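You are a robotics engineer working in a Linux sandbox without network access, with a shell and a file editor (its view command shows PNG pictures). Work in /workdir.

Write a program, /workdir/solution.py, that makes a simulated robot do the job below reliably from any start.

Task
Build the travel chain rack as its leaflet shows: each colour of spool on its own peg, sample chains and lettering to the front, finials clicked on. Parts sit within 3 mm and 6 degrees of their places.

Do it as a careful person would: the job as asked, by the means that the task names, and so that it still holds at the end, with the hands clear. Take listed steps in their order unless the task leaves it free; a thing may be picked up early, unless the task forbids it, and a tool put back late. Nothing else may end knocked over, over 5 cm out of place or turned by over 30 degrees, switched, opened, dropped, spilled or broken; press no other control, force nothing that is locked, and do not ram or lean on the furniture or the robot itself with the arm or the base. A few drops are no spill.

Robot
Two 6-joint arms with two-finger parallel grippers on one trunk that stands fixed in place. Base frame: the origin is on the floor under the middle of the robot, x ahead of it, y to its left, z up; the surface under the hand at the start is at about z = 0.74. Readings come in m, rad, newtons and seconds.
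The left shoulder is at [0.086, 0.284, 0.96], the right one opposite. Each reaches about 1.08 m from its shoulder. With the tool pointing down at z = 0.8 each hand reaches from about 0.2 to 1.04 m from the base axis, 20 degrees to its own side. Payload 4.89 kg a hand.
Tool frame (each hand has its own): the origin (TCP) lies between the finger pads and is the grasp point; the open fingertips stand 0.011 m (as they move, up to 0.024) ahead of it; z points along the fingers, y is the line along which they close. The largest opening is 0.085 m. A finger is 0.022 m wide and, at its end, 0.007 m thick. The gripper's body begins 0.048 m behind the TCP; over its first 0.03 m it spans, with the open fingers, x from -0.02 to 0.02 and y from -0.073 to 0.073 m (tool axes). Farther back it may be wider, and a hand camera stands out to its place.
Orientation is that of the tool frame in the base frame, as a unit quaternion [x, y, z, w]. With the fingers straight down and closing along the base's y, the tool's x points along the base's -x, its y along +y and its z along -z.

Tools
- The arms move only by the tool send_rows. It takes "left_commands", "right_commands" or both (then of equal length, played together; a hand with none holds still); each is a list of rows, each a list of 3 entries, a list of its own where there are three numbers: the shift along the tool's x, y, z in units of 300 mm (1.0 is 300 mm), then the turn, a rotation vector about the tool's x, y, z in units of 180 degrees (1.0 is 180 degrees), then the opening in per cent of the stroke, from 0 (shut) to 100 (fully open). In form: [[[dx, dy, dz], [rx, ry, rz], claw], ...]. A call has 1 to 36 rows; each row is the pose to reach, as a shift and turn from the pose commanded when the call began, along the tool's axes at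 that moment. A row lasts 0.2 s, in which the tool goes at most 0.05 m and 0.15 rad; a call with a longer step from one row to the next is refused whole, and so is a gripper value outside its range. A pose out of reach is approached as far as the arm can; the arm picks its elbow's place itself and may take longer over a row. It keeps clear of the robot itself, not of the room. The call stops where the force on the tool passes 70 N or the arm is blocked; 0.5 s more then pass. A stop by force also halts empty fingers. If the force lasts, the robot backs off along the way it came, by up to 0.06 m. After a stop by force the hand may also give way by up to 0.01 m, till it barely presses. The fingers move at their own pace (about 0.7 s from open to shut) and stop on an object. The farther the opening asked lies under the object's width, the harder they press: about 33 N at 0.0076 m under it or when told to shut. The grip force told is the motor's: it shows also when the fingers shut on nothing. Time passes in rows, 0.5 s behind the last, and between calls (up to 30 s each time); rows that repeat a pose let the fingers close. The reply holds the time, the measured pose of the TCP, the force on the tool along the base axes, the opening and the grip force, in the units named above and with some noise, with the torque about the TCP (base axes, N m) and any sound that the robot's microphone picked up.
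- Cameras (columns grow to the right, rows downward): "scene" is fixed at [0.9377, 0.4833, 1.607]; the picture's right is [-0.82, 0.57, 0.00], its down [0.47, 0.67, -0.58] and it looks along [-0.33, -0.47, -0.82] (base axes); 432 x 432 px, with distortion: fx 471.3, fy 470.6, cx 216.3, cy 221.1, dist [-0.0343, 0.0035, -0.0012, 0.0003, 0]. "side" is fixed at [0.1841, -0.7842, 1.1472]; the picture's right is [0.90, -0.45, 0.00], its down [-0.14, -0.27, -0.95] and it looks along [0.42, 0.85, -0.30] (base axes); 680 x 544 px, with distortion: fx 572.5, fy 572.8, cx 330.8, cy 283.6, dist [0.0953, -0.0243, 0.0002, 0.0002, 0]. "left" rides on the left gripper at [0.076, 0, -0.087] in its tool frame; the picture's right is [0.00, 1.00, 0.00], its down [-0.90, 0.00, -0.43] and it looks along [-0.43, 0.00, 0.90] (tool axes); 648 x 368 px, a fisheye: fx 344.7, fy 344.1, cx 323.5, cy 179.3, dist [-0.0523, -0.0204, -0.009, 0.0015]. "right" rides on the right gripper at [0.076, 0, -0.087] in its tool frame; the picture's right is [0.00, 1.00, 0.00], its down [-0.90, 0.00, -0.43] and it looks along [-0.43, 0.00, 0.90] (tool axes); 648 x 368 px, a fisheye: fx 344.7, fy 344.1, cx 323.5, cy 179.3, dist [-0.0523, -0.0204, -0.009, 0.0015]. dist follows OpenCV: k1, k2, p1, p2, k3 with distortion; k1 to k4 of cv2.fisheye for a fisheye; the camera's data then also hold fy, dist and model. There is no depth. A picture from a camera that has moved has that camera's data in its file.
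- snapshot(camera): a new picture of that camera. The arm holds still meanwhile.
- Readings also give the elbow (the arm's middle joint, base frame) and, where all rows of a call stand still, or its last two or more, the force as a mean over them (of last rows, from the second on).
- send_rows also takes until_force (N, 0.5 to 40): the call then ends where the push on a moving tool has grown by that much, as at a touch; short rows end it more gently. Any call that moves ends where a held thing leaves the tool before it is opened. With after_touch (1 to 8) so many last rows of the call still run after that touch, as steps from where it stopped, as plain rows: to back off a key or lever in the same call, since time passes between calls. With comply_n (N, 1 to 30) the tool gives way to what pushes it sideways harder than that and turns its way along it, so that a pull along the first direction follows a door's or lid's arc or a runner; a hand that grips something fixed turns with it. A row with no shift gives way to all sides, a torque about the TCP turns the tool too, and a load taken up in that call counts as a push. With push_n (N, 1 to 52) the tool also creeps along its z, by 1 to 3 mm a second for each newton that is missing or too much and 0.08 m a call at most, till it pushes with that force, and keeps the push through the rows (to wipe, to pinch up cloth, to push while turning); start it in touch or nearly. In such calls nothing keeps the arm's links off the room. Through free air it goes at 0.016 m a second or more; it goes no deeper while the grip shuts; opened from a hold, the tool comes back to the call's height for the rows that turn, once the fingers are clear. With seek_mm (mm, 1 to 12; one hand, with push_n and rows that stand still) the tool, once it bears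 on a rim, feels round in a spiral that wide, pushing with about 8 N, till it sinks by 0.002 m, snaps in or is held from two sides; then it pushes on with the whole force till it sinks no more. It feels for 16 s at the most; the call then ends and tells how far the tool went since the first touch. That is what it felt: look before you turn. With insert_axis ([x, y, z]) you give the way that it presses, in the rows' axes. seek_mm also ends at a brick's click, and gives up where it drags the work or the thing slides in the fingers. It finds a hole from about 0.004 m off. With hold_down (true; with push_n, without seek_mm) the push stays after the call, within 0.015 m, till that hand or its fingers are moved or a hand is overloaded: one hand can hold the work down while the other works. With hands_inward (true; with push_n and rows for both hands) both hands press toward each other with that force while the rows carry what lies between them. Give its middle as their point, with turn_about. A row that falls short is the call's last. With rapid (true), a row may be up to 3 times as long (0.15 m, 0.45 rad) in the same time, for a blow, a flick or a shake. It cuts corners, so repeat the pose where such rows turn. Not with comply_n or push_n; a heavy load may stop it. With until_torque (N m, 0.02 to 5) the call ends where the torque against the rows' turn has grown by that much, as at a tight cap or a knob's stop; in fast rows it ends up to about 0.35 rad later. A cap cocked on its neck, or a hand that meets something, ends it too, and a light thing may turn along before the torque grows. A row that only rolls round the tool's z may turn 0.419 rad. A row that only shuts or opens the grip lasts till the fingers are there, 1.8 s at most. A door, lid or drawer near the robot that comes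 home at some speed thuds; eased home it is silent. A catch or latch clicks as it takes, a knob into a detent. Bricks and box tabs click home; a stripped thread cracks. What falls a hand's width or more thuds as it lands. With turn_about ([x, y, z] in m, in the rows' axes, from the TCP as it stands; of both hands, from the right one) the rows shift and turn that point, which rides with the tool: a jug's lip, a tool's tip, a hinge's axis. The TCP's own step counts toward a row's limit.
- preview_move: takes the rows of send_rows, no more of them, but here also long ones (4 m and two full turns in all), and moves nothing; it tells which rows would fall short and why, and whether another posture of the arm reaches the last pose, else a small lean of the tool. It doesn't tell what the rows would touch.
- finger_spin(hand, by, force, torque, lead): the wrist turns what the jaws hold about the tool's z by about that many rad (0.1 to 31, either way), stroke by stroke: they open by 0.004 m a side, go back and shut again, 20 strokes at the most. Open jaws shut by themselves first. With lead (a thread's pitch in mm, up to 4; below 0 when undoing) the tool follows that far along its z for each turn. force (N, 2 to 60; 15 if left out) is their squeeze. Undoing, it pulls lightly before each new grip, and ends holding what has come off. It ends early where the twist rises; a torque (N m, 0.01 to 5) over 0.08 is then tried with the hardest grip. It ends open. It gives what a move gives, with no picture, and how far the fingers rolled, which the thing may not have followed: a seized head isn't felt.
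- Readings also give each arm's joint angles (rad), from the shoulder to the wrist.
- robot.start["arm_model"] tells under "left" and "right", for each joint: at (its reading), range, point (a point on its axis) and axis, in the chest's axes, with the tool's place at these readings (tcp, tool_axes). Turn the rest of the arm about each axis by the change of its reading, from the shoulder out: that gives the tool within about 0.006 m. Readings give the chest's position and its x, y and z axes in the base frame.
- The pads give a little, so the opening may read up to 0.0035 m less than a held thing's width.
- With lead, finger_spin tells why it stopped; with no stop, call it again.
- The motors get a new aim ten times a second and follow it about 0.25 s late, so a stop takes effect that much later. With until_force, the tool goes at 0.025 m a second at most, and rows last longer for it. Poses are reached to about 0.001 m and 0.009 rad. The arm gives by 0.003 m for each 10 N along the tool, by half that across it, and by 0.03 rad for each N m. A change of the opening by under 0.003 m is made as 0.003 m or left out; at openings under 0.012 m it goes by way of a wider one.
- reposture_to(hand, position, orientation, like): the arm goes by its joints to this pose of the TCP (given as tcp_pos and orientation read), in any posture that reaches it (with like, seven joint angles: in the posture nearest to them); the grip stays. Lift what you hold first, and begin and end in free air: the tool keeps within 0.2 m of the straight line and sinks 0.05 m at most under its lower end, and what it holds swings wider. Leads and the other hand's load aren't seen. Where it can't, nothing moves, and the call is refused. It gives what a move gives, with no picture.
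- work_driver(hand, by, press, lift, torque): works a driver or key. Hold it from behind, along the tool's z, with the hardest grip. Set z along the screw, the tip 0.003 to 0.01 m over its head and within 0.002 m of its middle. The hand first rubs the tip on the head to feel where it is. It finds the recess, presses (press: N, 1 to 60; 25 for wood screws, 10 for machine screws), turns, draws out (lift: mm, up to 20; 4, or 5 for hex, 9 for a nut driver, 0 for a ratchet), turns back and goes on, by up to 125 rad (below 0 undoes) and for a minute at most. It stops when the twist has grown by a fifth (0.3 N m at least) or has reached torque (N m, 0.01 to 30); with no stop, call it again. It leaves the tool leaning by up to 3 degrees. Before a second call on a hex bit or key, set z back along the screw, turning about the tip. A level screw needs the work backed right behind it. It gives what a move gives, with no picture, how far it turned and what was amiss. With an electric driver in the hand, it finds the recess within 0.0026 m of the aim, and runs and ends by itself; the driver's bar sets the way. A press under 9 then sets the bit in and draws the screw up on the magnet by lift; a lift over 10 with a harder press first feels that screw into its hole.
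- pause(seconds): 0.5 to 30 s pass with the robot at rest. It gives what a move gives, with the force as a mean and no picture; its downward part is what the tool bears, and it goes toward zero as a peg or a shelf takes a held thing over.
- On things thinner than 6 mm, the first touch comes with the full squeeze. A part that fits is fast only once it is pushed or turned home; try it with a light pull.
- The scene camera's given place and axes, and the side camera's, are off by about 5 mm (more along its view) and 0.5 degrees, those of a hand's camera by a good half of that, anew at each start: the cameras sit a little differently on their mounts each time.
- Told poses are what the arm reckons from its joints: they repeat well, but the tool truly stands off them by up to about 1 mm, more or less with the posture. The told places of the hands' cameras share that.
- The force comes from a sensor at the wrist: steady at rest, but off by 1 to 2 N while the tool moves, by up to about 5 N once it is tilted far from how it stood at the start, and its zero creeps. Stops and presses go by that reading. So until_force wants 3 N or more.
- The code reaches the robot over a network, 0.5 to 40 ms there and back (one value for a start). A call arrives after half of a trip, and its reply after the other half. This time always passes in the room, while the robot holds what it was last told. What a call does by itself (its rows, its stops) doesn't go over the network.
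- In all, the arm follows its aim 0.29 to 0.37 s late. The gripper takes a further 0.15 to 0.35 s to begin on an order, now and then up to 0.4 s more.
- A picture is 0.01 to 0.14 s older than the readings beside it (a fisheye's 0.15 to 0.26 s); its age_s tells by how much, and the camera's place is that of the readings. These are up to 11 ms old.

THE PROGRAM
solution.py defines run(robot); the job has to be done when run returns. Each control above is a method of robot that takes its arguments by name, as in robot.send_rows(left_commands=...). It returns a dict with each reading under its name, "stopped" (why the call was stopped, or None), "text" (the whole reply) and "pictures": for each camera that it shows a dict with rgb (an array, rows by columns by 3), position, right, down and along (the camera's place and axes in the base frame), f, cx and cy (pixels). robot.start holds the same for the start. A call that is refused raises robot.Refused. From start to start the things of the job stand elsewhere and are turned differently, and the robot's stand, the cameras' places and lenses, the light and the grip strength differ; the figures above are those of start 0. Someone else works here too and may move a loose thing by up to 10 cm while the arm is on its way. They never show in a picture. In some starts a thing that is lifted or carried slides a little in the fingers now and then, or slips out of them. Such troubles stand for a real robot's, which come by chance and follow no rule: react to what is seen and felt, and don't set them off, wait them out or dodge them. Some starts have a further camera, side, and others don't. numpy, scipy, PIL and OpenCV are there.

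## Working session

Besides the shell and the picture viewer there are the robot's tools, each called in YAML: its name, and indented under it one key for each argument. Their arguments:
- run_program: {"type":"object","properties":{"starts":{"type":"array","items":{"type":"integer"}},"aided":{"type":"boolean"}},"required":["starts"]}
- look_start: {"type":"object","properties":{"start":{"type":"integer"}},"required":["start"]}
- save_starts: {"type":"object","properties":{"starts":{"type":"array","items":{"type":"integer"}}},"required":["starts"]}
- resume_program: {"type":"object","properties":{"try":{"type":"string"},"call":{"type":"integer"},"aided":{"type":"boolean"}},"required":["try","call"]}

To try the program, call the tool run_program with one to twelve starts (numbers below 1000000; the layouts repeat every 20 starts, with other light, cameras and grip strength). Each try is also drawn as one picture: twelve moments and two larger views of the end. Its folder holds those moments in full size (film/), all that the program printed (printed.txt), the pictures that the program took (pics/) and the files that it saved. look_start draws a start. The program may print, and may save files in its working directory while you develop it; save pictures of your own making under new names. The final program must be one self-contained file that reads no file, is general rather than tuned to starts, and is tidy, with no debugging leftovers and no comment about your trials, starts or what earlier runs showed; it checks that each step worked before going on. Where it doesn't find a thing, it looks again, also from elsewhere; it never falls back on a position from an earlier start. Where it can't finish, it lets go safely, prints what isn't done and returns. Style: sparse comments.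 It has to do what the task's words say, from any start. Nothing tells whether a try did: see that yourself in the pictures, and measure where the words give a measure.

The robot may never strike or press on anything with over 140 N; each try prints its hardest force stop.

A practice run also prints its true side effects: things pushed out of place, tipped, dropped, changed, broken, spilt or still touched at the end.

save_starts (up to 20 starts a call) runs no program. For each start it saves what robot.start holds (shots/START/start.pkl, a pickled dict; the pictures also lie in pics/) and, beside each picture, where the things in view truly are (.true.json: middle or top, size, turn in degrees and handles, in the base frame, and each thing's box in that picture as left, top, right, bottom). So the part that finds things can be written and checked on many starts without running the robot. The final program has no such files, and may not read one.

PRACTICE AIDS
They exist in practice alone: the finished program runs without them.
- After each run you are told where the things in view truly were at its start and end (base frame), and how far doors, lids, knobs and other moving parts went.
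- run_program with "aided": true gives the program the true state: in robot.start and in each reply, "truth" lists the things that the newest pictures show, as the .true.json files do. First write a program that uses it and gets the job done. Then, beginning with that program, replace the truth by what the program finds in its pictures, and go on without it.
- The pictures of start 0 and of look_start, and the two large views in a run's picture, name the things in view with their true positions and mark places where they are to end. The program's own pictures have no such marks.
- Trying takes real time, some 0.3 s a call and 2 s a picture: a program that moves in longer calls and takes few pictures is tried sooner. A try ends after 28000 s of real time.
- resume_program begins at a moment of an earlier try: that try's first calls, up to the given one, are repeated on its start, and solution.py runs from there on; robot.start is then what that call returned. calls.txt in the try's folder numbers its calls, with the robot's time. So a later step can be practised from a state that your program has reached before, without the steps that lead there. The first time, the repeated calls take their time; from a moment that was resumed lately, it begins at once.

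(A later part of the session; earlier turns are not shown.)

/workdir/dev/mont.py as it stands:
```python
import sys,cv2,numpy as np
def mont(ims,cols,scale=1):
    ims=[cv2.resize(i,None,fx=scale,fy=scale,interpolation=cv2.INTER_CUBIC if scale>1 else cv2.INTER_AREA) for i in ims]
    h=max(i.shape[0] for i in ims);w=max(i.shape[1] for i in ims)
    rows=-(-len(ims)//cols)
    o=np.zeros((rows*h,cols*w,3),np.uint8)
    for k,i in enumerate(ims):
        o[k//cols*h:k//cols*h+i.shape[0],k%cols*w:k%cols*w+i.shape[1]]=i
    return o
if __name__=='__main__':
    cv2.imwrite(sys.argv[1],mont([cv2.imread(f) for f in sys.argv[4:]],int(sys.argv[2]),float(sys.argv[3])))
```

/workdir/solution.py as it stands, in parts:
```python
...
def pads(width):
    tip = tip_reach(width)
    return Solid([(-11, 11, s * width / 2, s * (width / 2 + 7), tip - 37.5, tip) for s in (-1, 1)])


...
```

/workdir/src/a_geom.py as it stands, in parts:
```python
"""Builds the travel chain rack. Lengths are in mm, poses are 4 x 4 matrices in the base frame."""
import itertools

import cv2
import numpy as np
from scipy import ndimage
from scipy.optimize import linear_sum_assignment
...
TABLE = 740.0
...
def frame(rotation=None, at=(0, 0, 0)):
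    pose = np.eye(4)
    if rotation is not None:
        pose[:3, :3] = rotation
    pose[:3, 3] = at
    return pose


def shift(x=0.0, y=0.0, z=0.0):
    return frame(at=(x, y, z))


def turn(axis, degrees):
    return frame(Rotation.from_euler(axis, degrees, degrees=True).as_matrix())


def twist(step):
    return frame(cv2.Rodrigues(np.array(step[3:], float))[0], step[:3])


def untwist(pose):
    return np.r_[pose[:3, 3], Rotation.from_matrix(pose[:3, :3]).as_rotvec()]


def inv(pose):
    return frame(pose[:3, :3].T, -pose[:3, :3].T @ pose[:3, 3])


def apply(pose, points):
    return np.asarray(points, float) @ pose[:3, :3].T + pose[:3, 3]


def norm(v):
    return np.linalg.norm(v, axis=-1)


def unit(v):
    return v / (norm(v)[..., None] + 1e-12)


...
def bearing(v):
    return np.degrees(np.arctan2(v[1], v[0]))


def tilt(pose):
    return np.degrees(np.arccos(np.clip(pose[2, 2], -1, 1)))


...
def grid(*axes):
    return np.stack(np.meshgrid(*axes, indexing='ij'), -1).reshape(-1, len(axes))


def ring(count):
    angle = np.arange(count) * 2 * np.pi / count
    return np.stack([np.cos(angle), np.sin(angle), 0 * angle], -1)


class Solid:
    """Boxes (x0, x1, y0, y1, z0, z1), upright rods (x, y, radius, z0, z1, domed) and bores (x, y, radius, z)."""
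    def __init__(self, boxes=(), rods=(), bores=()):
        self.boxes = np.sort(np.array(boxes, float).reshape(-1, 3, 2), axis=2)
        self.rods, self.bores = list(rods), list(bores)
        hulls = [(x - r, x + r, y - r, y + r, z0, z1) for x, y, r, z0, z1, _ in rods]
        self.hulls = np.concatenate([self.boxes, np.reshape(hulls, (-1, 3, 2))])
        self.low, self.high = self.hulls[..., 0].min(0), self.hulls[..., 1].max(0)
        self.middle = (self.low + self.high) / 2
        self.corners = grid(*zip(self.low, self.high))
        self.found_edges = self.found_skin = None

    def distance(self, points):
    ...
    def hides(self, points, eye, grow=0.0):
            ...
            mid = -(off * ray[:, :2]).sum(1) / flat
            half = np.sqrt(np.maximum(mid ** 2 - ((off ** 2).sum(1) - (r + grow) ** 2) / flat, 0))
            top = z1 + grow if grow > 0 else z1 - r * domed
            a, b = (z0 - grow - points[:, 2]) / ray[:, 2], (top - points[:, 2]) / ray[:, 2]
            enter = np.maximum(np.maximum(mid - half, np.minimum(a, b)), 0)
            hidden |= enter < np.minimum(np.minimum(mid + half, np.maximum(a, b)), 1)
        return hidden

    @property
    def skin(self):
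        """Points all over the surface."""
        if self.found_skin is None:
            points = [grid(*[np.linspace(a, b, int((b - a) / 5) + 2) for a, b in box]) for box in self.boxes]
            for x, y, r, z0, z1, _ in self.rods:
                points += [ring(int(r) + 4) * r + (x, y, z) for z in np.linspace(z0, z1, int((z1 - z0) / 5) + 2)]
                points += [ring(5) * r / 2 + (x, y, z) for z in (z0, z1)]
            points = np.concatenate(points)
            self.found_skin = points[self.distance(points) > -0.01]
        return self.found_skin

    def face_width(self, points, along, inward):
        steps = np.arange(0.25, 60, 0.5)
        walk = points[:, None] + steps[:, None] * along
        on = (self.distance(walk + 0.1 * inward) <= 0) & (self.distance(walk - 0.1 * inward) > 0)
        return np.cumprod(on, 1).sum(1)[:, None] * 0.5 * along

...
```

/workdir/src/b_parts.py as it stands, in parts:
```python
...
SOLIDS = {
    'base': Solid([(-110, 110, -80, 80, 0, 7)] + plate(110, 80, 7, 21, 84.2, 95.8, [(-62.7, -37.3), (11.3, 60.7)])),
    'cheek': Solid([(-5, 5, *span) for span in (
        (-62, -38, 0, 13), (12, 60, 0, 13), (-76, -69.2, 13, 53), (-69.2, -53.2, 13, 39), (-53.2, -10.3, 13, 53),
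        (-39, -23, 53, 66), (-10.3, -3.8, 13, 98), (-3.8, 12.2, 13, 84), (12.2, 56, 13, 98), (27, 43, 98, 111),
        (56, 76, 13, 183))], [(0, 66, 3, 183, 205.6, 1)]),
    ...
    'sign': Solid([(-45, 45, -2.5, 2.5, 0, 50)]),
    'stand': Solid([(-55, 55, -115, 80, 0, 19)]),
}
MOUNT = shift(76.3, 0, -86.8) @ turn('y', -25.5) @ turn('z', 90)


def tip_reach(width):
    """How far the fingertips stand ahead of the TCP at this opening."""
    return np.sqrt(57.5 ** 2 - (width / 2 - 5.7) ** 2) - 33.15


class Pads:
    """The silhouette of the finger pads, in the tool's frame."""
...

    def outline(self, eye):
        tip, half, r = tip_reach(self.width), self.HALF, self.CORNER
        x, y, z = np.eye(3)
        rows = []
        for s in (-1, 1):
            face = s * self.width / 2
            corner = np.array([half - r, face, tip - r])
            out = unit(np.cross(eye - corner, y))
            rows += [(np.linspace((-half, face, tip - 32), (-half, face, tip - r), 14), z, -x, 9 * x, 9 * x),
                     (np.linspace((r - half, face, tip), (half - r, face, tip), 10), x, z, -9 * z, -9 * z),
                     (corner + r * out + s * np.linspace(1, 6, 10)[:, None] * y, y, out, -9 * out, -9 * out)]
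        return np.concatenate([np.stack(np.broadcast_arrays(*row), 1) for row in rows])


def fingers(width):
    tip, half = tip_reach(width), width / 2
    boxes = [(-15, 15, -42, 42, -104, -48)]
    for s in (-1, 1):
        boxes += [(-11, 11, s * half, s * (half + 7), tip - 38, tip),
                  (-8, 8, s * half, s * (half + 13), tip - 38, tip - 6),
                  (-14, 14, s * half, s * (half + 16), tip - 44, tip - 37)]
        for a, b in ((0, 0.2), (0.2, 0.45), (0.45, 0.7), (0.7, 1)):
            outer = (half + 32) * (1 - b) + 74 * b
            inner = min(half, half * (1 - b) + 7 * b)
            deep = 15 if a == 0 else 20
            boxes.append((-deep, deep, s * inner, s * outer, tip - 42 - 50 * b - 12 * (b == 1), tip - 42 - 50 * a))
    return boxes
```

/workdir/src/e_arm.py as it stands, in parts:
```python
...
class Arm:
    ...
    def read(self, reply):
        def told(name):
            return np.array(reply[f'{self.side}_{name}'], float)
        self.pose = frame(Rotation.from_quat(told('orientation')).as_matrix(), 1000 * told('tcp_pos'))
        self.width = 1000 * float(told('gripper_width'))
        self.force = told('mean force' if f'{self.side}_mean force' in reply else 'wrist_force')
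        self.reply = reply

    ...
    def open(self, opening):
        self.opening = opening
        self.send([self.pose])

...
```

View /workdir/v/a.png

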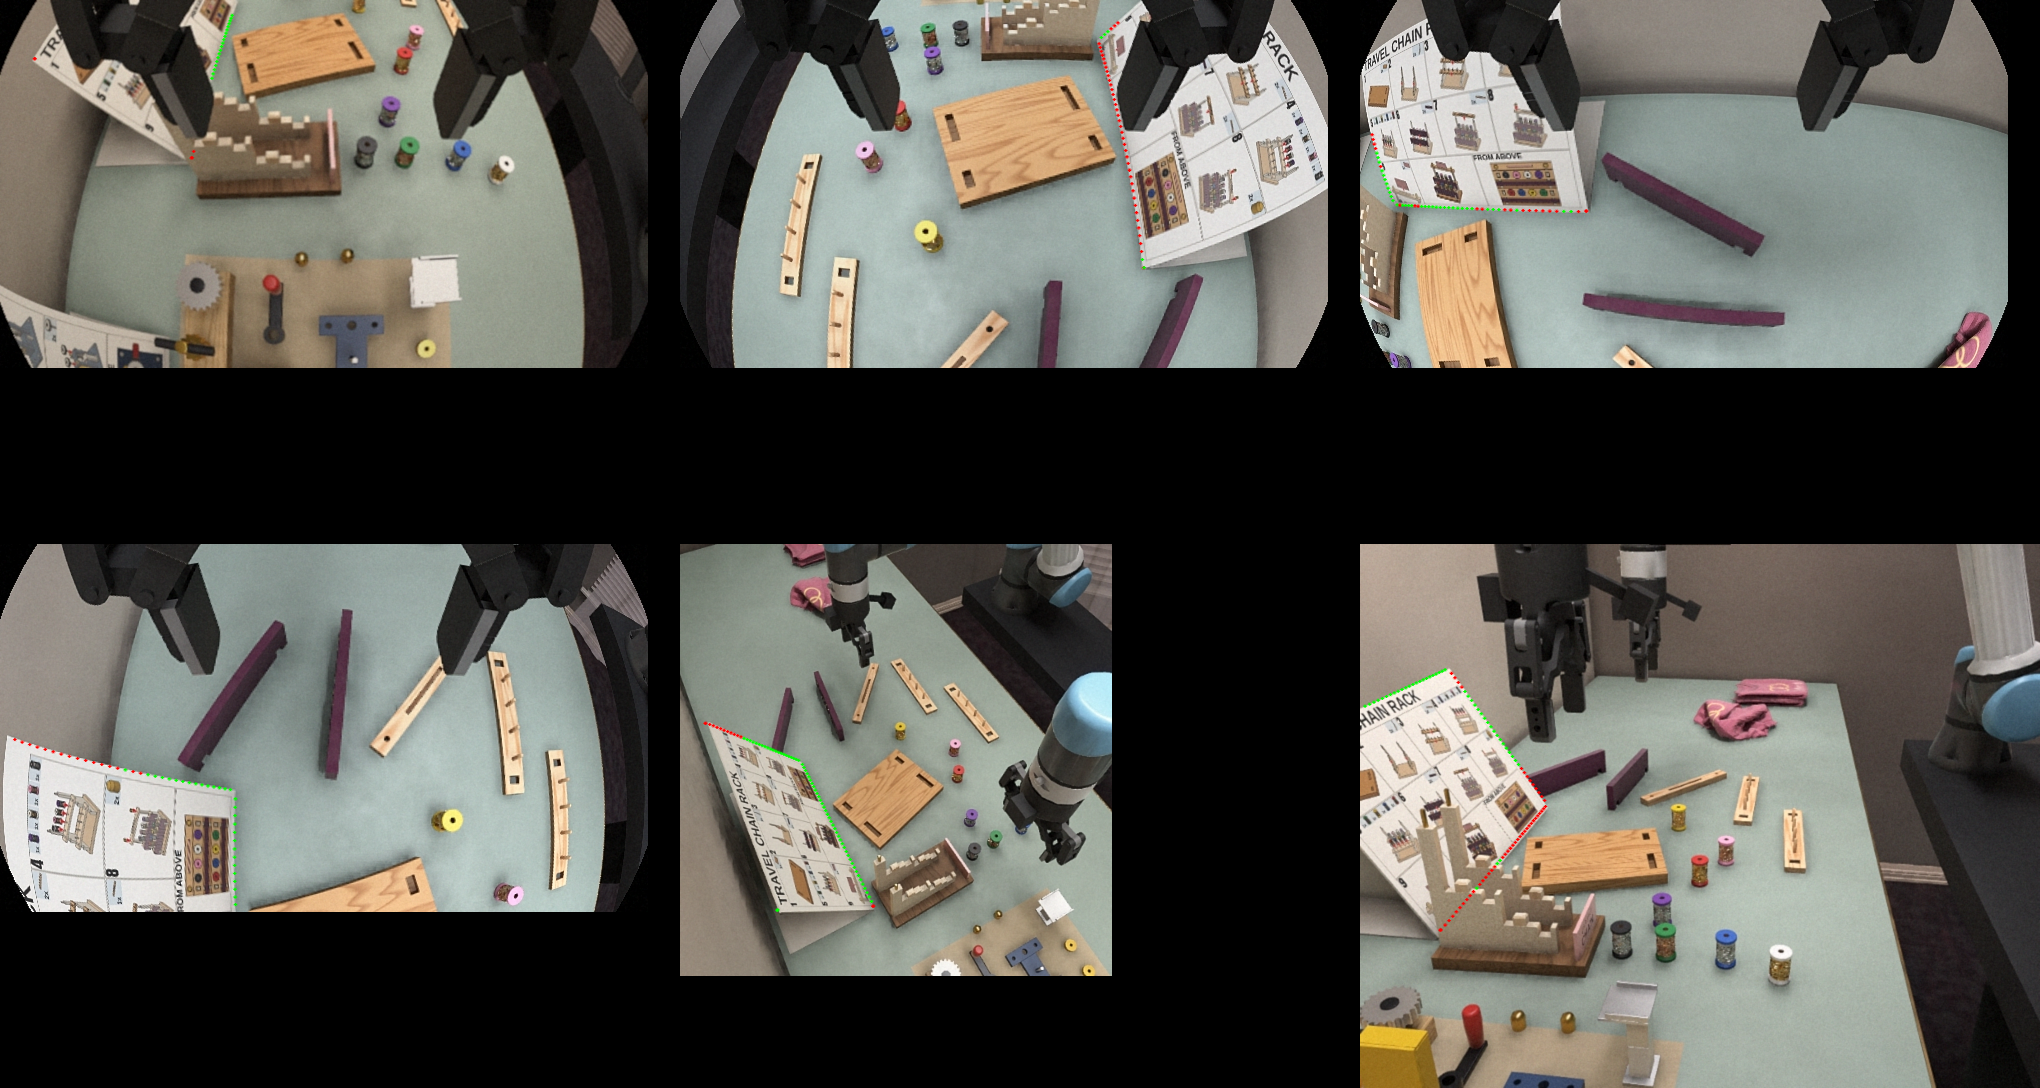

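```bash
cd /workdir && export OMP_NUM_THREADS=1 && python - <<'E'
import re
p='src/a_geom.py';s=open(p).read()
s=s.replace("import itertools\n","import itertools\nfrom functools import cached_property, lru_cache\n")
s=s.replace("        self.found_edges = self.found_skin = None\n","")
a=s.index("    @property\n    def skin");b=s.index("    def face_width")
s=s[:a]+'''    @cached_property
    def skin(self):
        """Points all over the surface."""
        points = [grid(*[np.linspace(a, b, int((b - a) / 5) + 2) for a, b in box]) for box in self.boxes]
        for x, y, r, z0, z1, _ in self.rods:
            points += [ring(int(r) + 4) * r + (x, y, z) for z in np.linspace(z0, z1, int((z1 - z0) / 5) + 2)]
            points += [ring(5) * r / 2 + (x, y, z) for z in (z0, z1)]
        points = np.concatenate(points)
        return points[self.distance(points) > -0.01]

    @cached_property
    def core(self):
        """A few points well inside."""
        points = grid(*[np.linspace(a + 2, b - 2, 9) for a, b in zip(self.low, self.high)])
        points = points[self.distance(points) < -1.9]
        return points[::len(points) // 70 + 1]

'''+s[b:]
a=s.index("    @property\n    def edges");b=s.index("    def outline")
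body=s[a:b].split('\n')
out=['    @cached_property',body[1],body[2]]+[l[4:] for l in body[4:] if l.strip() and 'return self.found' not in l]
s=s[:a]+'\n'.join(out).replace('self.found_edges =','return')+'\n\n'+s[b:]
open(p,'w').write(s)
p='src/b_parts.py';s=open(p).read()
s=s.replace("""    'stand': Solid([(-55, 55, -115, 80, 0, 19)]),
}""","""    'stand': Solid([(-55, 55, -115, 80, 0, 19)]),
    'easel': Solid([(-210, 210, 0, 150, 0, 4)]),
    'leaflet': Solid([(-210, 210, 0, 3, 0, 297)]),
}
RIDERS = {
    'stand': [('cheek', shift(-30, 0, 6)), ('cheek', shift(30, 0, 6)), ('sign', shift(0, -103.1, 10))],
    'easel': [('leaflet', shift(z=5) @ turn('x', -30))],
}""")
s=s.replace('''def tip_reach(width):''','''class Part:
    def __init__(self, kind, pose, solid=None):
        self.kind, self.pose, self.solid = kind, pose, solid or SOLIDS[kind]
        self.colour = None

    @property
    def name(self):
        return f'{self.colour} {self.kind}' if self.colour else self.kind

    @property
    def middle(self):
        return apply(self.pose, self.solid.middle)

    def at(self, pose):
        return Part(self.kind, pose, self.solid)

    def distance(self, points):
        return self.solid.distance(apply(inv(self.pose), points))


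def tip_reach(width):''')
open(p,'w').write(s)
E
cat > src/c_see.py <<'E'
# ---------------------------------------------------------------- pictures and model fitting

class View:
    """A picture from a hand's camera; it follows that hand's calibration."""

    def __init__(self, picture, arm):
        self.soft = cv2.GaussianBlur(np.array(picture['rgb'], np.float32), (0, 0), 0.6)
        self.focal = np.array([picture['f'], picture['fy']])
        self.centre = np.array([picture['cx'], picture['cy']])
        self.bend = np.array(picture['dist'], float)
        self.arm, self.width = arm, arm.width
        axes = Rotation.from_matrix(np.array([picture[k] for k in ('right', 'down', 'along')]).T).as_matrix()
        self.told = frame(axes @ MOUNT[:3, :3].T, arm.told[:3, 3])

    @property
    def tool(self):
        return shift(z=self.arm.level) @ self.told

    @property
    def pose(self):
        return self.tool @ self.arm.mount

    @property
    def eye(self):
        return self.pose[:3, 3]

    @cached_property
    def shades(self):
        """Log red and log blue against green, and log brightness."""
        return np.log(self.soft + 8) @ np.array([[1, 0, 1 / 3], [-1, -1, 1 / 3], [0, 1, 1 / 3]], np.float32)

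    @cached_property
    def hue(self):
        """The shades against those of the table."""
        hue = self.shades - self.arm.cast
        table = hue[(norm(hue[..., :2]) < 0.04) & (np.abs(hue[..., 2]) < 0.7), 2]
        return hue - np.float32([0, 0, np.percentile(table, 60) if len(table) > 3000 else 0])

    @cached_property
    def clear(self):
        """Where the picture shows neither its rim nor the fingers."""
        rows, columns = self.soft.shape[:2]
        mask = self.holds(np.dstack(np.meshgrid(np.arange(columns), np.arange(rows)))).astype(np.float32)
        for box in fingers(self.width).boxes:
            pixels = self.project(apply(self.tool, grid(*[np.linspace(*span, 3) for span in box])))
            cv2.fillConvexPoly(mask, cv2.convexHull(pixels.astype(np.int32)), 0)
        return cv2.erode(mask, np.ones((5, 5)))

    def project(self, points):
        q, k = apply(inv(self.pose), points), self.bend
        off = norm(q[..., :2]) + 1e-9
        angle = np.arctan2(off, q[..., 2])
        s = np.minimum(angle, 1.1) ** 2
        radius = angle * (1 + s * (k[0] + s * (k[1] + s * (k[2] + s * k[3]))))
        return self.centre + self.focal * q[..., :2] * (radius / off)[..., None]

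    def holds(self, pixels, rim=4):
        inside = ((pixels > rim) & (pixels < np.array(self.soft.shape[1::-1]) - 1 - rim)).all(-1)
        return inside & (norm((pixels - self.centre) / self.focal) < 0.92)

    def shows(self, points, others=()):
        seen, eye = self.holds(self.project(points)), self.eye
        for other in [*others, Part('fingers', self.tool, fingers(self.width))]:
            if seen.any():
                back = inv(other.pose)
                seen[seen] = ~other.solid.hides(apply(back, points[seen]), apply(back, eye), 0.8)
        return seen

    def sample(self, pixels, image):
        flat = pixels.reshape(len(pixels), -1, 2).astype(np.float32)
        values = cv2.remap(image, flat[..., 0], flat[..., 1], cv2.INTER_CUBIC, borderMode=cv2.BORDER_REPLICATE)
        return values.reshape(pixels.shape[:-1] + image.shape[2:])

    def hues(self, points, others):
        points = points[self.shows(points, others)]
        return self.sample(self.project(points), self.hue) if len(points) else np.zeros((0, 3))


class Trace:
    """A part's outline in one view, with the picture's edge strength across it."""
    STEP = 0.5

    def __init__(self, view, part, reach, others=()):
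        self.view, pose = view, part.pose
        rows = part.solid.outline(apply(inv(pose), view.eye))
        points, ways = apply(pose, rows[:, 0]), rows[:, 1:] @ pose[:3, :3].T
        pixels = view.project(points)
        slope = (view.project(points[:, None] + 0.01 * np.eye(3)) - pixels[:, None]) / 0.01
        tangent = np.einsum('nk,nkp->np', ways[:, 0], slope)
        normal = unit(tangent)[:, ::-1] * (1, -1)
        pull = np.einsum('nkp,np->nk', slope, normal)
        keep = view.holds(pixels) if part.kind == 'pads' else view.shows(points, others)
        keep &= norm(tangent) > 0.25 * norm(pull)
        for face, other in ((2, 3), (3, 2)):
            # the two borders of a face seen nearly edge-on blur into one
            wide = np.abs((ways[:, face] * pull).sum(1))
            keep &= (wide > 3) | ((ways[:, other] * (view.eye - points)).sum(1) > 0)
        self.points, self.pull, self.count = points[keep], pull[keep], keep.sum()
        self.pixels, self.normal, self.rows = pixels[keep], normal[keep], rows[keep]  #D
        if not self.count:
            return
        across = np.arange(-reach - 1, reach + 1.1, self.STEP)
        lines = pixels[keep, None] + across[:, None] * normal[keep, None]
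        beside = unit(tangent[keep])[:, None, None] * np.array([-1.5, 0, 1.5])[:, None]
        colour = view.sample(lines[:, :, None] + beside, view.soft).mean(2)
        change = colour[:, 2:] - colour[:, :-2]
        grey = change.mean(-1, keepdims=True)
        level = ndimage.uniform_filter1d(colour[:, 1:-1].mean(-1), 41, axis=1, mode='nearest')
        self.strength = norm(grey + 2 * (change - grey)) / np.sqrt(level + 20)
        self.across = across[1:-1]

    def jacobian(self, pose):
        """Pixels across the outline for each small twist of what carries it, in that frame."""
        pull = self.pull @ pose[:3, :3]
        return np.hstack([pull, np.cross(apply(inv(pose), self.points), pull)])

    def misses(self, spread):
        """How far off the likeliest edge lies at each point, and how clear it is."""
        s = self.strength
        peak = (s[:, 1:-1] >= s[:, :-2]) & (s[:, 1:-1] > s[:, 2:])
        merit = peak * s[:, 1:-1] / (1 + (self.across[1:-1] / spread) ** 2)
        n, k = np.arange(self.count), merit.argmax(1) + 1
        a, b, c = s[n, k - 1], s[n, k], s[n, k + 1]
        miss = self.across[k] + self.STEP * np.clip((c - a) / (2 * (2 * b - a - c) + 1e-9), -1, 1)
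        return miss, peak.any(1) * b ** 4 / (b ** 4 + 0.7 ** 4)


def without(parts, *left_out):
    return [part for part in parts if part not in left_out]


def traces(parts, views, reach, others=()):
    found = [Trace(view, part, reach, without(parts, part) + list(others)) for view in views for part in parts]
    return [t for t in found if t.count]


def agreement(found, least=12):
    """The share of the outline that lies on clear edges."""
    hits = [clear * (np.abs(miss) < 1.1) for miss, clear in (t.misses(1.5) for t in found)]
    return sum(h.sum() for h in hits) / max(sum(map(len, hits)), least)


def sweep(found, carrier, slack):
    """The twist within the slack that puts most of the outline on edges."""
    jacobian = np.concatenate([t.jacobian(carrier) for t in found])
    merit = np.concatenate([t.strength / (t.strength + 2) for t in found])
    keep = slice(None, None, len(merit) // 500 + 1)
    jacobian, merit = jacobian[keep], merit[keep]
    wide = slack * np.percentile(np.abs(jacobian), 80, axis=0)
    counts = (wide / 1.2).astype(int)
    while np.prod(2.0 * counts + 1) > 12000:
        counts[counts.argmax()] -= 1
    steps = grid(*[np.linspace(-s, s, 2 * n + 1) * (n > 0) for s, n in zip(slack, counts)])
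    index = np.rint((steps @ jacobian.T - found[0].across[0]) / Trace.STEP).astype(int)
    total = merit[np.arange(len(merit)), np.clip(index, 0, merit.shape[1] - 1)].mean(1)
    return steps[np.argmax(total * (1 - 0.03 * ((steps / slack) ** 2).sum(1)))]


def fit(parts, views, carrier, slack, others=()):
    """The move that puts the parts, as one, onto their edges in the views, and the agreement there.

    The slack is how far they may be off, along (mm) and about (degrees) the carrier's axes."""
    slack = np.r_[slack[:3], np.radians(slack[3:])] + 1e-6
    others = without(others, *parts)
    step = np.zeros(6)

    def traced(reach):
        here = carrier @ twist(step)
        return here, traces([part.at(here @ inv(carrier) @ part.pose) for part in parts], views, reach, others)

    here, found = traced(3)
    if found:
        views = [view for view in views if any(t.view is view for t in found)]
        reach = max(np.percentile(norm(t.jacobian(here) * slack), 90) for t in found)
        if reach > 2:
            step = sweep(traced(min(int(1.3 * reach) + 2, 45))[1], here, slack)
    for spread in (3, 2, 1.5):
        here, found = traced(4)
        if not found:
            return np.eye(4), 0.0
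        jacobian = np.concatenate([t.jacobian(here) for t in found])
        miss, clear = np.concatenate([t.misses(spread) for t in found], axis=1)
        more = np.zeros(6)
        for _ in range(4):
            weight = clear / (1 + ((miss - jacobian @ more) * 2.5 / spread) ** 2)
            stiff = jacobian.T @ (jacobian * weight[:, None]) + np.diag(4 / slack ** 2)
            more = np.linalg.solve(stiff, jacobian.T @ (weight * miss) - 4 * step / slack ** 2)
        step = untwist(twist(step) @ twist(more))
    here, found = traced(3)
    return here @ inv(carrier), agreement(found)


def pads_of(view):
    return Part('pads', view.tool, Pads(view.width))


def calibrate_roughly(arm, views):
    """Finds the camera's colour cast from the table, and its place on the hand from the finger pads."""
    shades = np.concatenate([view.shades[::4, ::4].reshape(-1, 3) for view in views])
    shades = shades[shades[:, 2] > 4.4]
    count, reds, blues = np.histogram2d(*shades[:, :2].T, 80, [(-0.4, 0.4)] * 2)
    red, blue = np.unravel_index(ndimage.gaussian_filter(count, 1).argmax(), count.shape)
    arm.cast = np.median(shades[norm(shades[:, :2] - (reds[red], blues[blue]) - 0.005) < 0.04], 0)
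    for slack in ((9, 9, 14, 0, 0, 0), (2, 2, 4, 0, 0, 1.5)):
        steps = []
        for view in views:
            move, _ = fit([pads_of(view)], [view], frame(view.pose[:3, :3], view.tool[:3, 3]), slack)
            steps.append(untwist(inv(view.tool) @ inv(move) @ view.tool))
        arm.mount = twist(np.median(steps, 0)) @ arm.mount


def calibrate(arm, views, parts):
    """Refines the camera's place on the hand, and the hand's height, from the pads and parts seen in many views."""
    parts = [part.at(part.pose) for part in parts]
    loose = np.r_[[3.0] * 3, [0.0003] * 3, np.tile([5, 5, 0.01, 1e-5, 1e-5, 0.05], len(parts)), 3.0]
    for reach, spread in ((6, 4), (4, 2.5), (3, 1.5), (3, 1.5)):
        stiff, push = np.diag(loose ** -2), np.zeros(len(loose))
        push[:6] = -untwist(inv(MOUNT) @ arm.mount) / loose[:6] ** 2
        found = [(None, Trace(view, pads_of(view), reach)) for view in views]
        for k, part in enumerate(parts):
            if part.kind not in ('easel', 'leaflet'):
                found += [(k, t) for t in traces([part], views, reach, without(parts, part))]
        for k, t in found:
            miss, clear = t.misses(spread)
            weight = clear / (1 + (miss * 2.5 / spread) ** 2) * (100 if k is None else 1)
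            jacobian = np.zeros((t.count, len(loose)))
            jacobian[:, :6] = -t.jacobian(t.view.pose)
            if k is not None:
                jacobian[:, 6 + 6 * k:12 + 6 * k] = t.jacobian(shift(*parts[k].middle))
                jacobian[:, -1] = -t.pull[:, 2]
            stiff += jacobian.T @ (jacobian * weight[:, None])
            push += jacobian.T @ (weight * miss)
        step = np.linalg.solve(stiff, push)
        arm.mount, arm.level = arm.mount @ twist(step[:6]), arm.level + step[-1]
        for k, part in enumerate(parts):
            carrier = shift(*part.middle)
            part.pose = carrier @ twist(step[6 + 6 * k:12 + 6 * k] * (1, 1, 0, 0, 0, 1)) @ inv(carrier) @ part.pose


E
cat > src/d_find.py <<'E'
# ---------------------------------------------------------------- finding things
# Hues are log red, log blue and log brightness against the table's.

WOOD = (0.22, -0.18, 0.0), (0.12, 0.12, 0.5)
LOOKS = {
    'base': ((0.29, -0.29, 0.0), (0.12, 0.1, 0.5)), 'shelf': WOOD, 'rail': WOOD,
    'cheek': ((0.18, -0.11, -0.05), (0.09, 0.09, 0.5)),
    'bar': ((0.5, 0.26, -0.8), (0.18, 0.13, 0.5)),
    'sign': ((0.25, 0.03, 0.0), (0.12, 0.08, 0.5)),
    'finial': ((0.35, -0.75, -0.7), (0.2, 0.35, 0.6)),
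    'stand': ((0.35, -0.22, -0.7), (0.14, 0.12, 0.35)),
    'easel': ((0.1, 0.04, 0.1), (0.06, 0.07, 0.4)),
}
PAINTS = {
    'green': (-0.49, -0.33, -0.32), 'white': (0.06, 0.06, 0.36), 'red': (0.88, 0.02, -0.31),
    'black': (0.07, 0.08, -0.61), 'purple': (0.39, 0.62, -0.12), 'blue': (-0.19, 0.51, -0.19),
    'yellow': (0.1, -0.59, 0.05), 'pink': (0.26, 0.19, 0.24),
}
ROUND = ('spool', 'finial')


def likeness(hues, kind):
    if kind == 'spool':
        return np.ones(hues.shape[:-1], np.float32)
    middle, spread = np.float32(LOOKS[kind])
    return 1 / (1 + ((((hues - middle) / spread) ** 2).sum(-1) / 3) ** 3)


class Chart:
    """A grid over a piece of the table, onto which views are laid."""
    CELL = 2.0

    def __init__(self, low=(230, -680), high=(1230, 680)):
        self.low = np.array(low, float)
        self.shape = tuple(4 * cv2.getOptimalDFTSize(int(n)) for n in (high - self.low) / self.CELL / 4)

    def lay(self, view, height, image):
        """The image as it would lie at this height, and how well the view sees each cell."""
        coarse = grid(*[np.arange(1.5, n, 4) for n in self.shape]) * self.CELL + self.low
        points = np.c_[coarse, np.full(len(coarse), height)].reshape(self.shape[0] // 4, -1, 3)
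        sight = view.eye - points
        fine = np.dstack([view.project(points), 1e5 * np.maximum(sight[..., 2], 0) / norm(sight) ** 3])
        u, v, weight = cv2.split(cv2.resize(np.float32(fine), self.shape[::-1]))
        return cv2.remap(image, u, v, cv2.INTER_LINEAR), weight * cv2.remap(view.clear, u, v, cv2.INTER_NEAREST)

    def edges(self, views, height, kind):
        """Edges beside the kind's colour, as complex numbers with twice their direction."""
        total, seen = np.zeros(self.shape, np.complex64), np.full(self.shape, 0.1, np.float32)
        for view in views:
            hue, weight = self.lay(view, height, view.hue)
            slope = sum(part * cv2.Sobel(hue, -1, *order) for part, order in ((1 / 8, (0, 1)), (1j / 8, (1, 0))))
            doubled = (slope ** 2).sum(-1)
            beside = cv2.dilate(likeness(hue, kind), np.ones((5, 5)))
            total += weight * beside * doubled / (np.abs(doubled) + 0.05 ** 2)
            seen += weight
        return total / seen

    def spots(self, views, kind, rest, count):
        """The likeliest poses of a part that lies on the table as rest tells."""
        solid = SOLIDS[kind]
        rows = solid.outline(apply(inv(rest), (1, 2, 9000)))
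        points, tangents = apply(rest, rows[:, 0]), rows[:, 1] @ rest[:3, :3].T
        flat = np.abs(tangents[:, 2]) < 0.5
        flat &= ~solid.hides(rows[:, 0] + 0.6 * rest[2, :3], apply(inv(rest), (1, 2, 9000)), 0.02)
        points, tangents = points[flat], tangents[flat]
        spectrum = fft.fft2(self.edges(views, TABLE + np.median(points[:, 2]), kind))
        size = norm(points[:, :2]).max()
        yaws = [0] if kind in ROUND and tilt(rest) < 1 else np.linspace(0, 360, 2 * int(size / 2 + 6), False)
        best, best_yaw = np.full(self.shape, -1.0), np.zeros(self.shape)
        for yaw in yaws:
            cells = np.rint(apply(turn('z', yaw), points)[:, :2] / self.CELL).astype(int) % self.shape
            stamp = np.zeros(self.shape, np.complex64)
            np.add.at(stamp, tuple(cells.T), -(apply(turn('z', yaw), tangents) @ (1, 1j, 0)) ** 2 / len(cells))
            score = fft.ifft2(spectrum * fft.fft2(stamp).conj()).real
            best_yaw[score > best], best = yaw, np.maximum(best, score)
        peaks = np.argwhere((best == ndimage.maximum_filter(best, 7)) & (best > 0.1))
        peaks = peaks[np.argsort(-best[tuple(peaks.T)])[:count]]
        return [shift(*(self.low + cell * self.CELL), TABLE) @ turn('z', best_yaw[tuple(cell)]) @ rest for cell in peaks]


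def settle(parts, views, slack, others):
    """Fits things that stand on a level support, in place; gives the agreement."""
    first = parts[0]
    carrier = shift(*first.middle) @ turn('z', bearing(first.pose[:, 0]))
    spin = 0 if first.kind in ROUND and tilt(first.pose) < 20 else np.degrees(slack / norm(first.solid.high[:2]))
    move, share = fit(parts, views, carrier, (slack, slack, 0, 0, 0, min(spin, 12)), others)
    for part in parts:
        part.pose = move @ part.pose
    return share


def overlaps(part, others):
    core = apply(part.pose, part.solid.core)
    return any((other.distance(core) < 0).mean() > 0.04 for other in others)


def resembles(part, views, others):
    hues = np.concatenate([view.hues(apply(part.pose, part.solid.core), without(others, part)) for view in views])
    return likeness(hues, part.kind).mean() if len(hues) else 0.0


def find(kind, count, views, known, chart, rests=(np.eye(4),)):
    """Up to count parts of a kind, each in a list with what rides on it."""
    found = []
    for rest in rests:
        for pose in chart.spots(views, kind, rest, count + 5):
            for flip in (0, 180)[:1 + (kind in RIDERS or kind == 'base')]:
                about = shift(*SOLIDS[kind].middle)
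                part = Part(kind, pose @ about @ turn('z', flip) @ inv(about))
                group = [part] + [Part(rider, part.pose @ seat) for rider, seat in RIDERS.get(kind, ())]
                if not overlaps(part, known):
                    share = settle(group, views, 20 if kind == 'easel' else 5, known)
                    found.append((share * min(1, 2 * resembles(part, views, known + group)), group))
    kept = []
    DBG.append([(round(float(s), 2), g[0].middle[:2].round()) for s, g in sorted(found, key=lambda f: -f[0])])  #D
    for share, group in sorted(found, key=lambda f: -f[0]):
        if share > 0.4 and len(kept) < count and not overlaps(group[0], sum(kept, [])):
            kept.append(group)
    return kept


E
sed -i 's/^from scipy import ndimage/from scipy import fft, ndimage/' src/a_geom.py
echo "DBG = []  #D" >> src/a_geom.py
python - <<'E'
p='src/b_parts.py';s=open(p).read()
s=s.replace("def fingers(width):","@lru_cache(64)\ndef fingers(width):").replace("tip - 42 - 50 * a))\n    return boxes","tip - 42 - 50 * a))\n    return Solid(boxes)")
open(p,'w').write(s)
E
cat > dev/env.py <<'E'
import glob,sys,pickle,json,time,os
sys.path.insert(0,'/workdir/dev')
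from mont import mont
for f in sorted(glob.glob('/workdir/src/[a-y]*.py')):
    exec(compile(open(f).read(),f,'exec'))
np.set_printoptions(precision=2,suppress=True,linewidth=170)
class FakeArm:
    def __init__(s,side): s.mount=MOUNT.copy(); s.side=side; s.level=0.
def draw(view,parts,sc=2,others=()):
    im=cv2.resize(view.rgb[...,::-1],None,fx=sc,fy=sc,interpolation=cv2.INTER_CUBIC)
    for part in parts:
        t=Trace(view,part,3,without(others,part))
        if not t.count: continue
        m,w=t.misses(1.5)
        for p,mm,ww in zip(t.pixels,m,w):
            q=(p+.5)*sc-.5
            cv2.circle(im,(int(q[0]*16),int(q[1]*16)),16 if sc>1 else 8,(0,255,0) if abs(mm)<.8 and ww>.5 else (0,0,255),-1,cv2.LINE_AA,4)
    return cv2.rotate(im,cv2.ROTATE_180)
KIND={'travel':'base','stepped':'cheek','peg':'shelf','velvet':'bar','grooved':'rail'}
def truth_parts(things):
    out=[]
    for t in things:
        w=t['name'].split()[0];k=KIND.get(w,'spool')
        p=Part(k,shift(t['centre'][0]*1e3,t['centre'][1]*1e3,t['foot_top_z'][0]*1e3)@turn('z',t['yaw']))
        if k=='spool': p.colour=w
        out.append(p)
    return out
def load(path):
    log=pickle.load(open(path,'rb'));arms={s:FakeArm(s) for s in('left','right')};V=[]
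    for l in log:
        a=arms[l['side']];a.width=l['width'];a.told=l['pose'];v=View(l['pic'],a);v.log=l;v.rgb=np.ascontiguousarray(l['pic']['rgb']);V.append(v)
    return V,arms
def truth_of(s): return truth_parts(json.load(open(f'/workdir/shots/{s%20}/pics/000_scene.true.json'))['things'])
SURV={int(f.split('start')[1].split('/')[0]):f for f in sorted(glob.glob('/workdir/runs/00[67]_*/log.pkl'))}
E
cat > dev/det1.py <<'E'
from env import *
for s in map(int,sys.argv[1:]):
    V,arms=load(SURV[s]);T=truth_of(s);t0=time.time()
    for a in arms.values(): calibrate_roughly(a,[v for v in V if v.arm is a])
    print(s,[a.cast for a in arms.values()],round(time.time()-t0,1))
    known=[]
    for kind,n in (('base',1),('stand',1),('easel',1),('bar',2),('shelf',2),('rail',1),('spool',8),('finial',2)):
        t0=time.time();g=find(kind,n,V,known,Chart());known+=sum(g,[])
        err=[min([norm(p[0].middle-t.middle) for t in T if t.kind==kind]+[99]) for p in g]
        print(' ',kind,len(g),np.array(err),[d[0] for d in DBG[-1]],round(time.time()-t0,1))
    cv2.imwrite('v/a.png',mont([draw(v,known,1,known) for v in [V[k] for k in (0,1,2,5,7,10)]],3))
E
python dev/det1.py 3
```

```text
3 [array([-0.04, -0.1 ,  5.05], dtype=float32), array([-0.09, -0.03,  5.14], dtype=float32)] 0.6
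  base 1 [0.77] [0.74, 0.64, 0.56, 0.52, 0.52, 0.52, 0.5, 0.49, 0.44, 0.43, 0.33, 0.32] 6.4
  stand 1 [99] [0.71, 0.71, 0.43, 0.4, 0.33, 0.33, 0.29, 0.28] 8.1
  easel 1 [99] [0.73, 0.73, 0.73, 0.39, 0.38, 0.37, 0.29, 0.29, 0.28, 0.19, 0.15, 0.15] 4.7
  bar 2 [0.05 0.58] [0.85, 0.65, 0.56, 0.4, 0.36, 0.22, 0.22] 3.5
  shelf 2 [0.19 0.35] [0.71, 0.67, 0.55, 0.48, 0.44, 0.4, 0.35] 5.3
  rail 1 [1.13] [0.78, 0.47] 3.5
  spool 8 [0.48 1.01 1.06 1.63 1.01 0.78 0.47 0.49] [0.74, 0.73, 0.7, 0.69, 0.67, 0.67, 0.65, 0.65, 0.61, 0.59, 0.51, 0.43, 0.3] 2.2
numpy/_core/fromnumeric.py:3860: RuntimeWarning: Mean of empty slice.
  return _methods._mean(a, axis=axis, dtype=dtype,
numpy/_core/_methods.py:144: RuntimeWarning: invalid value encountered in scalar divide
  ret = ret.dtype.type(ret / rcount)
/workdir/src/d_find.py:56: RuntimeWarning: invalid value encountered in divide
  return total / seen
Traceback (most recent call last):
  File "/workdir/dev/det1.py", line 8, in <module>
    t0=time.time();g=find(kind,n,V,known,Chart());known+=sum(g,[])
                     ~~~~^^^^^^^^^^^^^^^^^^^^^^^^
  File "/workdir/src/d_find.py", line 106, in find
    for pose in chart.spots(views, kind, rest, count + 5):
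                ~~~~~~~~~~~^^^^^^^^^^^^^^^^^^^^^^^^^^^^^^
  File "/workdir/src/d_find.py", line 67, in spots
    size = norm(points[:, :2]).max()
ValueError: zero-size array to reduction operation maximum which has no identity
```

```bash
cd /workdir && export OMP_NUM_THREADS=1 && python - <<'E'
p='src/d_find.py';s=open(p).read()
s=s.replace("""        flat = np.abs(tangents[:, 2]) < 0.5
        flat &= ~solid.hides(rows[:, 0] + 0.6 * rest[2, :3], apply(inv(rest), (1, 2, 9000)), 0.02)
""","""        flat = (np.abs(tangents[:, 2]) < 0.8) & (rows[:, 2] @ rest[2, :3] > -0.05)
""")
s=s.replace("""    DBG.append([(round(float(s), 2), g[0].middle[:2].round()) for s, g in sorted(found, key=lambda f: -f[0])])  #D
""","")
s=s.replace("""    return kept
""","""    DBG.append([(round(float(s), 2), g in kept, g[0]) for s, g in sorted(found, key=lambda f: -f[0]) if g in kept or kind == 'base' or not overlaps(g[0], sum(kept, []))])  #D
    return kept
""")
open(p,'w').write(s)
E
sed -i 's/\[d\[0\] for d in DBG\[-1\]\]/[d[0] for d in DBG[-1] if d[1]],"|",[d[0] for d in DBG[-1] if not d[1]][:3]/; s/np.array(err)/round(max(err+[0]),1)/' dev/det1.py; python dev/det1.py 2 4 9 10 12 > v/o1.txt & python dev/det1.py 13 15 16 17 18 3 > v/o2.txt; wait; cat v/o1.txt v/o2.txt | grep -v array | sort -s -k1,1
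```

```text
  bar 2 2.0 [0.63, 0.62] | [0.02, 0.01, 0.01] 3.5
  bar 2 1.9 [0.69, 0.56] | [] 2.6
  bar 2 3.2 [0.52, 0.52] | [] 3.5
  bar 2 1.5 [0.76, 0.72] | [0.3, 0.11, 0.1] 4.4
  bar 2 0.7 [0.67, 0.54] | [0.07] 5.6
  bar 2 1.0 [0.92, 0.84] | [0.24, 0.19, 0.18] 3.4
  bar 2 1.4 [0.84, 0.65] | [] 3.5
  bar 2 3.8 [0.65, 0.6] | [] 4.6
  bar 2 2.0 [0.62, 0.55] | [0.13, 0.11] 5.9
  bar 2 1.6 [0.69, 0.52] | [0.31, 0.18] 5.1
  bar 2 0.6 [0.85, 0.65] | [0.22, 0.22] 3.3
  base 1 1.5 [0.74] | [0.67, 0.49, 0.45] 7.3
  base 1 0.3 [0.71] | [0.66, 0.48, 0.45] 6.0
  base 1 1.5 [0.68] | [0.63, 0.47, 0.47] 6.4
  base 1 1.1 [0.77] | [0.69, 0.47, 0.46] 7.2
  base 1 0.2 [0.51] | [0.49, 0.45, 0.43] 9.8
  base 1 1.3 [0.83] | [0.73, 0.5, 0.5] 7.5
  base 1 0.2 [0.69] | [0.63, 0.43, 0.42] 7.1
  base 1 1.2 [0.64] | [0.6, 0.41, 0.39] 8.0
  base 1 1.9 [0.68] | [0.61, 0.44, 0.42] 6.8
  base 1 2.4 [0.58] | [0.53, 0.4, 0.39] 9.6
  base 1 0.8 [0.74] | [0.64, 0.56, 0.52] 8.6
  easel 1 99 [0.72] | [] 7.7
  easel 1 99 [0.49] | [] 6.2
  easel 1 99 [0.64] | [0.63, 0.63, 0.43] 6.7
  easel 1 99 [0.73] | [] 7.1
  easel 1 99 [0.6] | [0.43, 0.43, 0.38] 11.0
  easel 1 99 [0.9] | [] 7.1
  easel 1 99 [0.7] | [0.63, 0.58, 0.58] 5.2
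  easel 1 99 [0.64] | [] 6.9
  easel 1 99 [0.6] | [0.22, 0.17, 0.12] 12.7
  easel 1 99 [0.66] | [0.25, 0.17, 0.01] 11.4
  easel 1 99 [0.73] | [0.29, 0.29, 0.28] 8.4
  finial 2 99 [0.83, 0.72] | [0.71, 0.47, 0.44] 1.3
  finial 2 99 [0.83, 0.79] | [0.64, 0.61, 0.53] 1.6
  finial 2 99 [0.75, 0.64] | [0.63, 0.63, 0.44] 1.6
  finial 2 99 [0.99, 0.92] | [0.83, 0.67, 0.57] 1.6
  finial 2 99 [0.75, 0.71] | [0.66, 0.63, 0.61] 2.2
  finial 2 99 [0.93, 0.84] | [0.51, 0.49, 0.34] 1.8
  finial 2 99 [1.0, 0.73] | [0.65, 0.64, 0.57] 2.2
  finial 2 99 [0.94, 0.79] | [0.54, 0.46, 0.32] 1.5
  finial 2 99 [0.78, 0.76] | [0.61, 0.52, 0.47] 2.1
  finial 2 99 [0.71, 0.61] | [0.55, 0.5, 0.37] 1.8
  finial 2 99 [0.68, 0.62] | [0.61, 0.51, 0.49] 1.5
  rail 1 1.5 [0.63] | [] 4.5
  rail 1 0.7 [0.59] | [] 4.3
  rail 1 2.1 [0.55] | [] 4.2
  rail 1 0.6 [0.8] | [] 5.4
  rail 1 0.6 [0.62] | [] 3.5
  rail 1 0.6 [0.89] | [0.28] 4.0
  rail 1 0.5 [0.77] | [] 3.3
  rail 1 3.5 [0.65] | [] 4.7
  rail 1 2.5 [0.73] | [] 4.6
  rail 1 0.9 [0.52] | [] 4.0
  rail 1 1.1 [0.78] | [] 2.8
  shelf 2 2.7 [0.63, 0.61] | [0.4] 5.2
  shelf 2 1.1 [0.61, 0.59] | [0.39] 4.7
  shelf 2 2.4 [0.57, 0.57] | [0.35] 5.5
  shelf 2 0.7 [0.87, 0.77] | [] 8.0
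  shelf 2 1.3 [0.77, 0.65] | [] 5.2
  shelf 2 1.3 [0.83, 0.79] | [] 6.5
  shelf 2 0.7 [0.68, 0.57] | [0.38] 5.5
  shelf 2 3.8 [0.61, 0.58] | [] 5.9
  shelf 2 2.6 [0.76, 0.74] | [0.47] 7.2
  shelf 2 4.0 [0.58, 0.51] | [0.43] 4.8
  shelf 2 0.3 [0.71, 0.68] | [0.35] 4.4
  spool 8 1.6 [0.74, 0.73, 0.71, 0.7, 0.69, 0.64, 0.63, 0.6] | [0.57, 0.52, 0.48] 2.1
  spool 8 1.2 [0.8, 0.79, 0.78, 0.77, 0.76, 0.74, 0.72, 0.72] | [0.67, 0.56, 0.52] 2.2
  spool 8 99 [0.82, 0.73, 0.69, 0.69, 0.64, 0.62, 0.61, 0.61] | [0.56, 0.49, 0.43] 3.7
  spool 8 1.2 [0.88, 0.88, 0.87, 0.84, 0.79, 0.75, 0.72, 0.68] | [0.55, 0.54, 0.52] 2.4
  spool 8 99 [0.65, 0.62, 0.6, 0.6, 0.58, 0.56, 0.55, 0.55] | [0.54, 0.53, 0.53] 4.9
  spool 8 99 [0.87, 0.84, 0.83, 0.82, 0.82, 0.81, 0.79, 0.76] | [0.75, 0.57, 0.53] 2.9
  spool 8 1.8 [0.71, 0.7, 0.69, 0.68, 0.66, 0.63, 0.62, 0.58] | [0.57, 0.55, 0.49] 2.6
  spool 8 99 [0.78, 0.69, 0.64, 0.59, 0.57, 0.57, 0.56, 0.5] | [0.46, 0.44] 2.3
  spool 8 1.6 [0.69, 0.69, 0.66, 0.65, 0.62, 0.62, 0.6, 0.56] | [0.56, 0.47, 0.45] 5.0
  spool 8 99 [0.63, 0.61, 0.57, 0.57, 0.56, 0.56, 0.54, 0.49] | [0.48, 0.41, 0.4] 2.3
  spool 8 1.6 [0.74, 0.73, 0.7, 0.69, 0.67, 0.67, 0.65, 0.65] | [0.61, 0.59, 0.51] 2.6
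  stand 1 99 [0.79] | [] 8.5
  stand 1 99 [0.75] | [] 7.0
  stand 1 99 [0.63] | [] 7.8
  stand 1 99 [0.86] | [] 17.2
  stand 1 99 [0.59] | [] 13.9
  stand 1 99 [0.83] | [] 13.8
  stand 1 99 [0.77] | [] 7.7
  stand 1 99 [0.74] | [] 8.6
  stand 1 99 [0.7] | [] 12.2
  stand 1 99 [0.61] | [] 18.2
  stand 1 99 [0.71] | [] 10.6
```

```bash
cd /workdir && export OMP_NUM_THREADS=1 && cat > dev/det2.py <<'E'
from env import *
for s in map(int,sys.argv[1:]):
    V,arms=load(SURV[s]);T=truth_of(s);t0=time.time()
    for a in arms.values(): calibrate_roughly(a,[v for v in V if v.arm is a])
    known=[]
    for kind,n in (('base',1),('stand',1),('easel',1),('bar',2),('shelf',2),('rail',1)):
        known+=sum(find(kind,n,V,known,Chart()),[])
    for a in arms.values(): calibrate(a,[v for v in V if v.arm is a],known)
    for p in known:
        if p.kind not in('easel','leaflet'): settle([p],V,2,known)
    pickle.dump(({k:(a.mount,a.level,a.cast) for k,a in arms.items()},[(p.kind,p.pose) for p in known]),open(f'v/k{s}.pkl','wb'))
    e=[p for p in known if p.kind=='easel'][0];st=known[1]
    print(s,[round(a.level,1) for a in arms.values()],np.array([min([norm(p.middle-t.middle) for p in known if t.kind==p.kind]) for t in T if t.kind!='spool']),'easel',e.pose[:2,3].round(),round(bearing(e.pose[:,0]),1),'stand',round(bearing(st.pose[:,0]),1),(inv(st.pose)@e.pose)[:2,3].round(),(inv(st.pose)@known[0].pose)[:2,3].round())
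E
cat >> dev/env.py <<'E'
def cached(s):
    V,arms=load(SURV[s]);A,K=pickle.load(open(f'/workdir/v/k{s}.pkl','rb'))
    for k,a in arms.items(): a.mount,a.level,a.cast=A[k]
    return V,arms,[Part(*k) for k in K]
def crop(v,p,r=30,sc=2):
    q=v.project(p);im=cv2.getRectSubPix(v.rgb[...,::-1].copy(),(2*r,2*r),(float(q[0]),float(q[1])))
    return cv2.resize(cv2.rotate(im,cv2.ROTATE_180),None,fx=sc,fy=sc,interpolation=cv2.INTER_CUBIC)
E
python dev/det2.py 2 4 9 10 12 > v/o1.txt & python dev/det2.py 13 15 16 17 18 3 > v/o2.txt; wait; cat v/o1.txt v/o2.txt
cat > dev/det3.py <<'E'
from env import *
ims=[]
kind=sys.argv[1];n=int(sys.argv[2])
for s in SURV:
    V,arms,K=cached(s);T=truth_of(s)
    if kind=='finial':K+=[t for t in T if t.kind=='spool']
    find(kind,n,V,K,Chart());row=[]
    for sh,kept,p in DBG[-1][:n+3]:
        vs=[v for v in V if v.shows(p.middle[None],K)[0]];v=min(vs or V,key=lambda v:norm(v.eye-p.middle))
        im=crop(v,p.middle);ok=min(norm(p.middle-t.middle) for t in T)<5
        cv2.putText(im,f'{sh} n{len(vs)}',(2,12),0,.45,(0,255,0) if ok else (0,0,255),1);row.append(im)
        if kind=='finial': cv2.putText(im,str((inv(K[1].pose)@p.pose)[:2,3].astype(int)),(2,112),0,.45,(0,0,255),1)
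    ims+=row+[np.zeros((120,120,3),np.uint8)]*(n+3-len(row))
cv2.imwrite(sys.argv[3],mont(ims,(n+3)*(1 if n>4 else 2)))
E
python dev/det3.py spool 8 v/a.png & python dev/det3.py finial 2 v/b.png; wait
```

```text
2 [np.float64(0.2), np.float64(1.6)] [0.49 0.51 0.52 0.7  1.37 2.51 1.92 1.35] easel [891.  95.] -92.6 stand -95.6 [116. 127.] [221. -16.]
4 [np.float64(0.3), np.float64(1.5)] [0.81 1.73 1.8  0.86 1.39 1.16 1.16 0.89] easel [933. -24.] -84.6 stand -88.8 [175. 114.] [199. -12.]
9 [np.float64(0.5), np.float64(0.9)] [1.16 0.57 1.01 1.   2.78 2.26 3.62 2.12] easel [924.   6.] -89.7 stand -82.1 [232.  73.] [209. -87.]
10 [np.float64(1.9), np.float64(0.5)] [1.18 0.95 1.16 0.09 0.94 0.92 1.51 0.5 ] easel [816.  78.] -89.5 stand -82.5 [251.  91.] [201. -83.]
12 [np.float64(2.2), np.float64(1.1)] [0.54 0.8  0.93 0.93 0.42 1.15 0.72 0.35] easel [864.  79.] -90.2 stand -84.4 [235.  81.] [200. -69.]
13 [np.float64(2.0), np.float64(1.5)] [1.11 0.72 1.12 1.83 1.31 0.64 0.57 0.55] easel [891. -42.] -92.2 stand -100.1 [180. 167.] [227.  -2.]
15 [np.float64(1.3), np.float64(1.2)] [0.25 0.78 0.82 2.18 0.36 0.47 1.82 0.38] easel [1208.  540.] -88.0 stand -88.6 [-401.  380.] [229. -45.]
16 [np.float64(0.2), np.float64(0.9)] [0.57 0.9  0.83 2.09 3.54 2.49 3.2  3.21] easel [971. -56.] -90.3 stand -94.9 [221. 128.] [219. -52.]
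17 [np.float64(3.0), np.float64(1.5)] [1.55 0.78 0.54 1.34 0.61 1.83 1.99 1.65] easel [792. -97.] -89.8 stand -92.0 [191. 145.] [194.   5.]
18 [np.float64(1.6), np.float64(2.7)] [3.19 1.94 1.83 3.33 1.6  3.18 1.68 1.17] easel [863.  30.] -88.0 stand -97.1 [160. 147.] [198. -20.]
3 [np.float64(-1.1), np.float64(1.5)] [1.06 0.88 1.11 1.45 0.45 1.44 0.84 1.59] easel [871.  10.] -89.8 stand -87.4 [213.  90.] [220. -60.]
```

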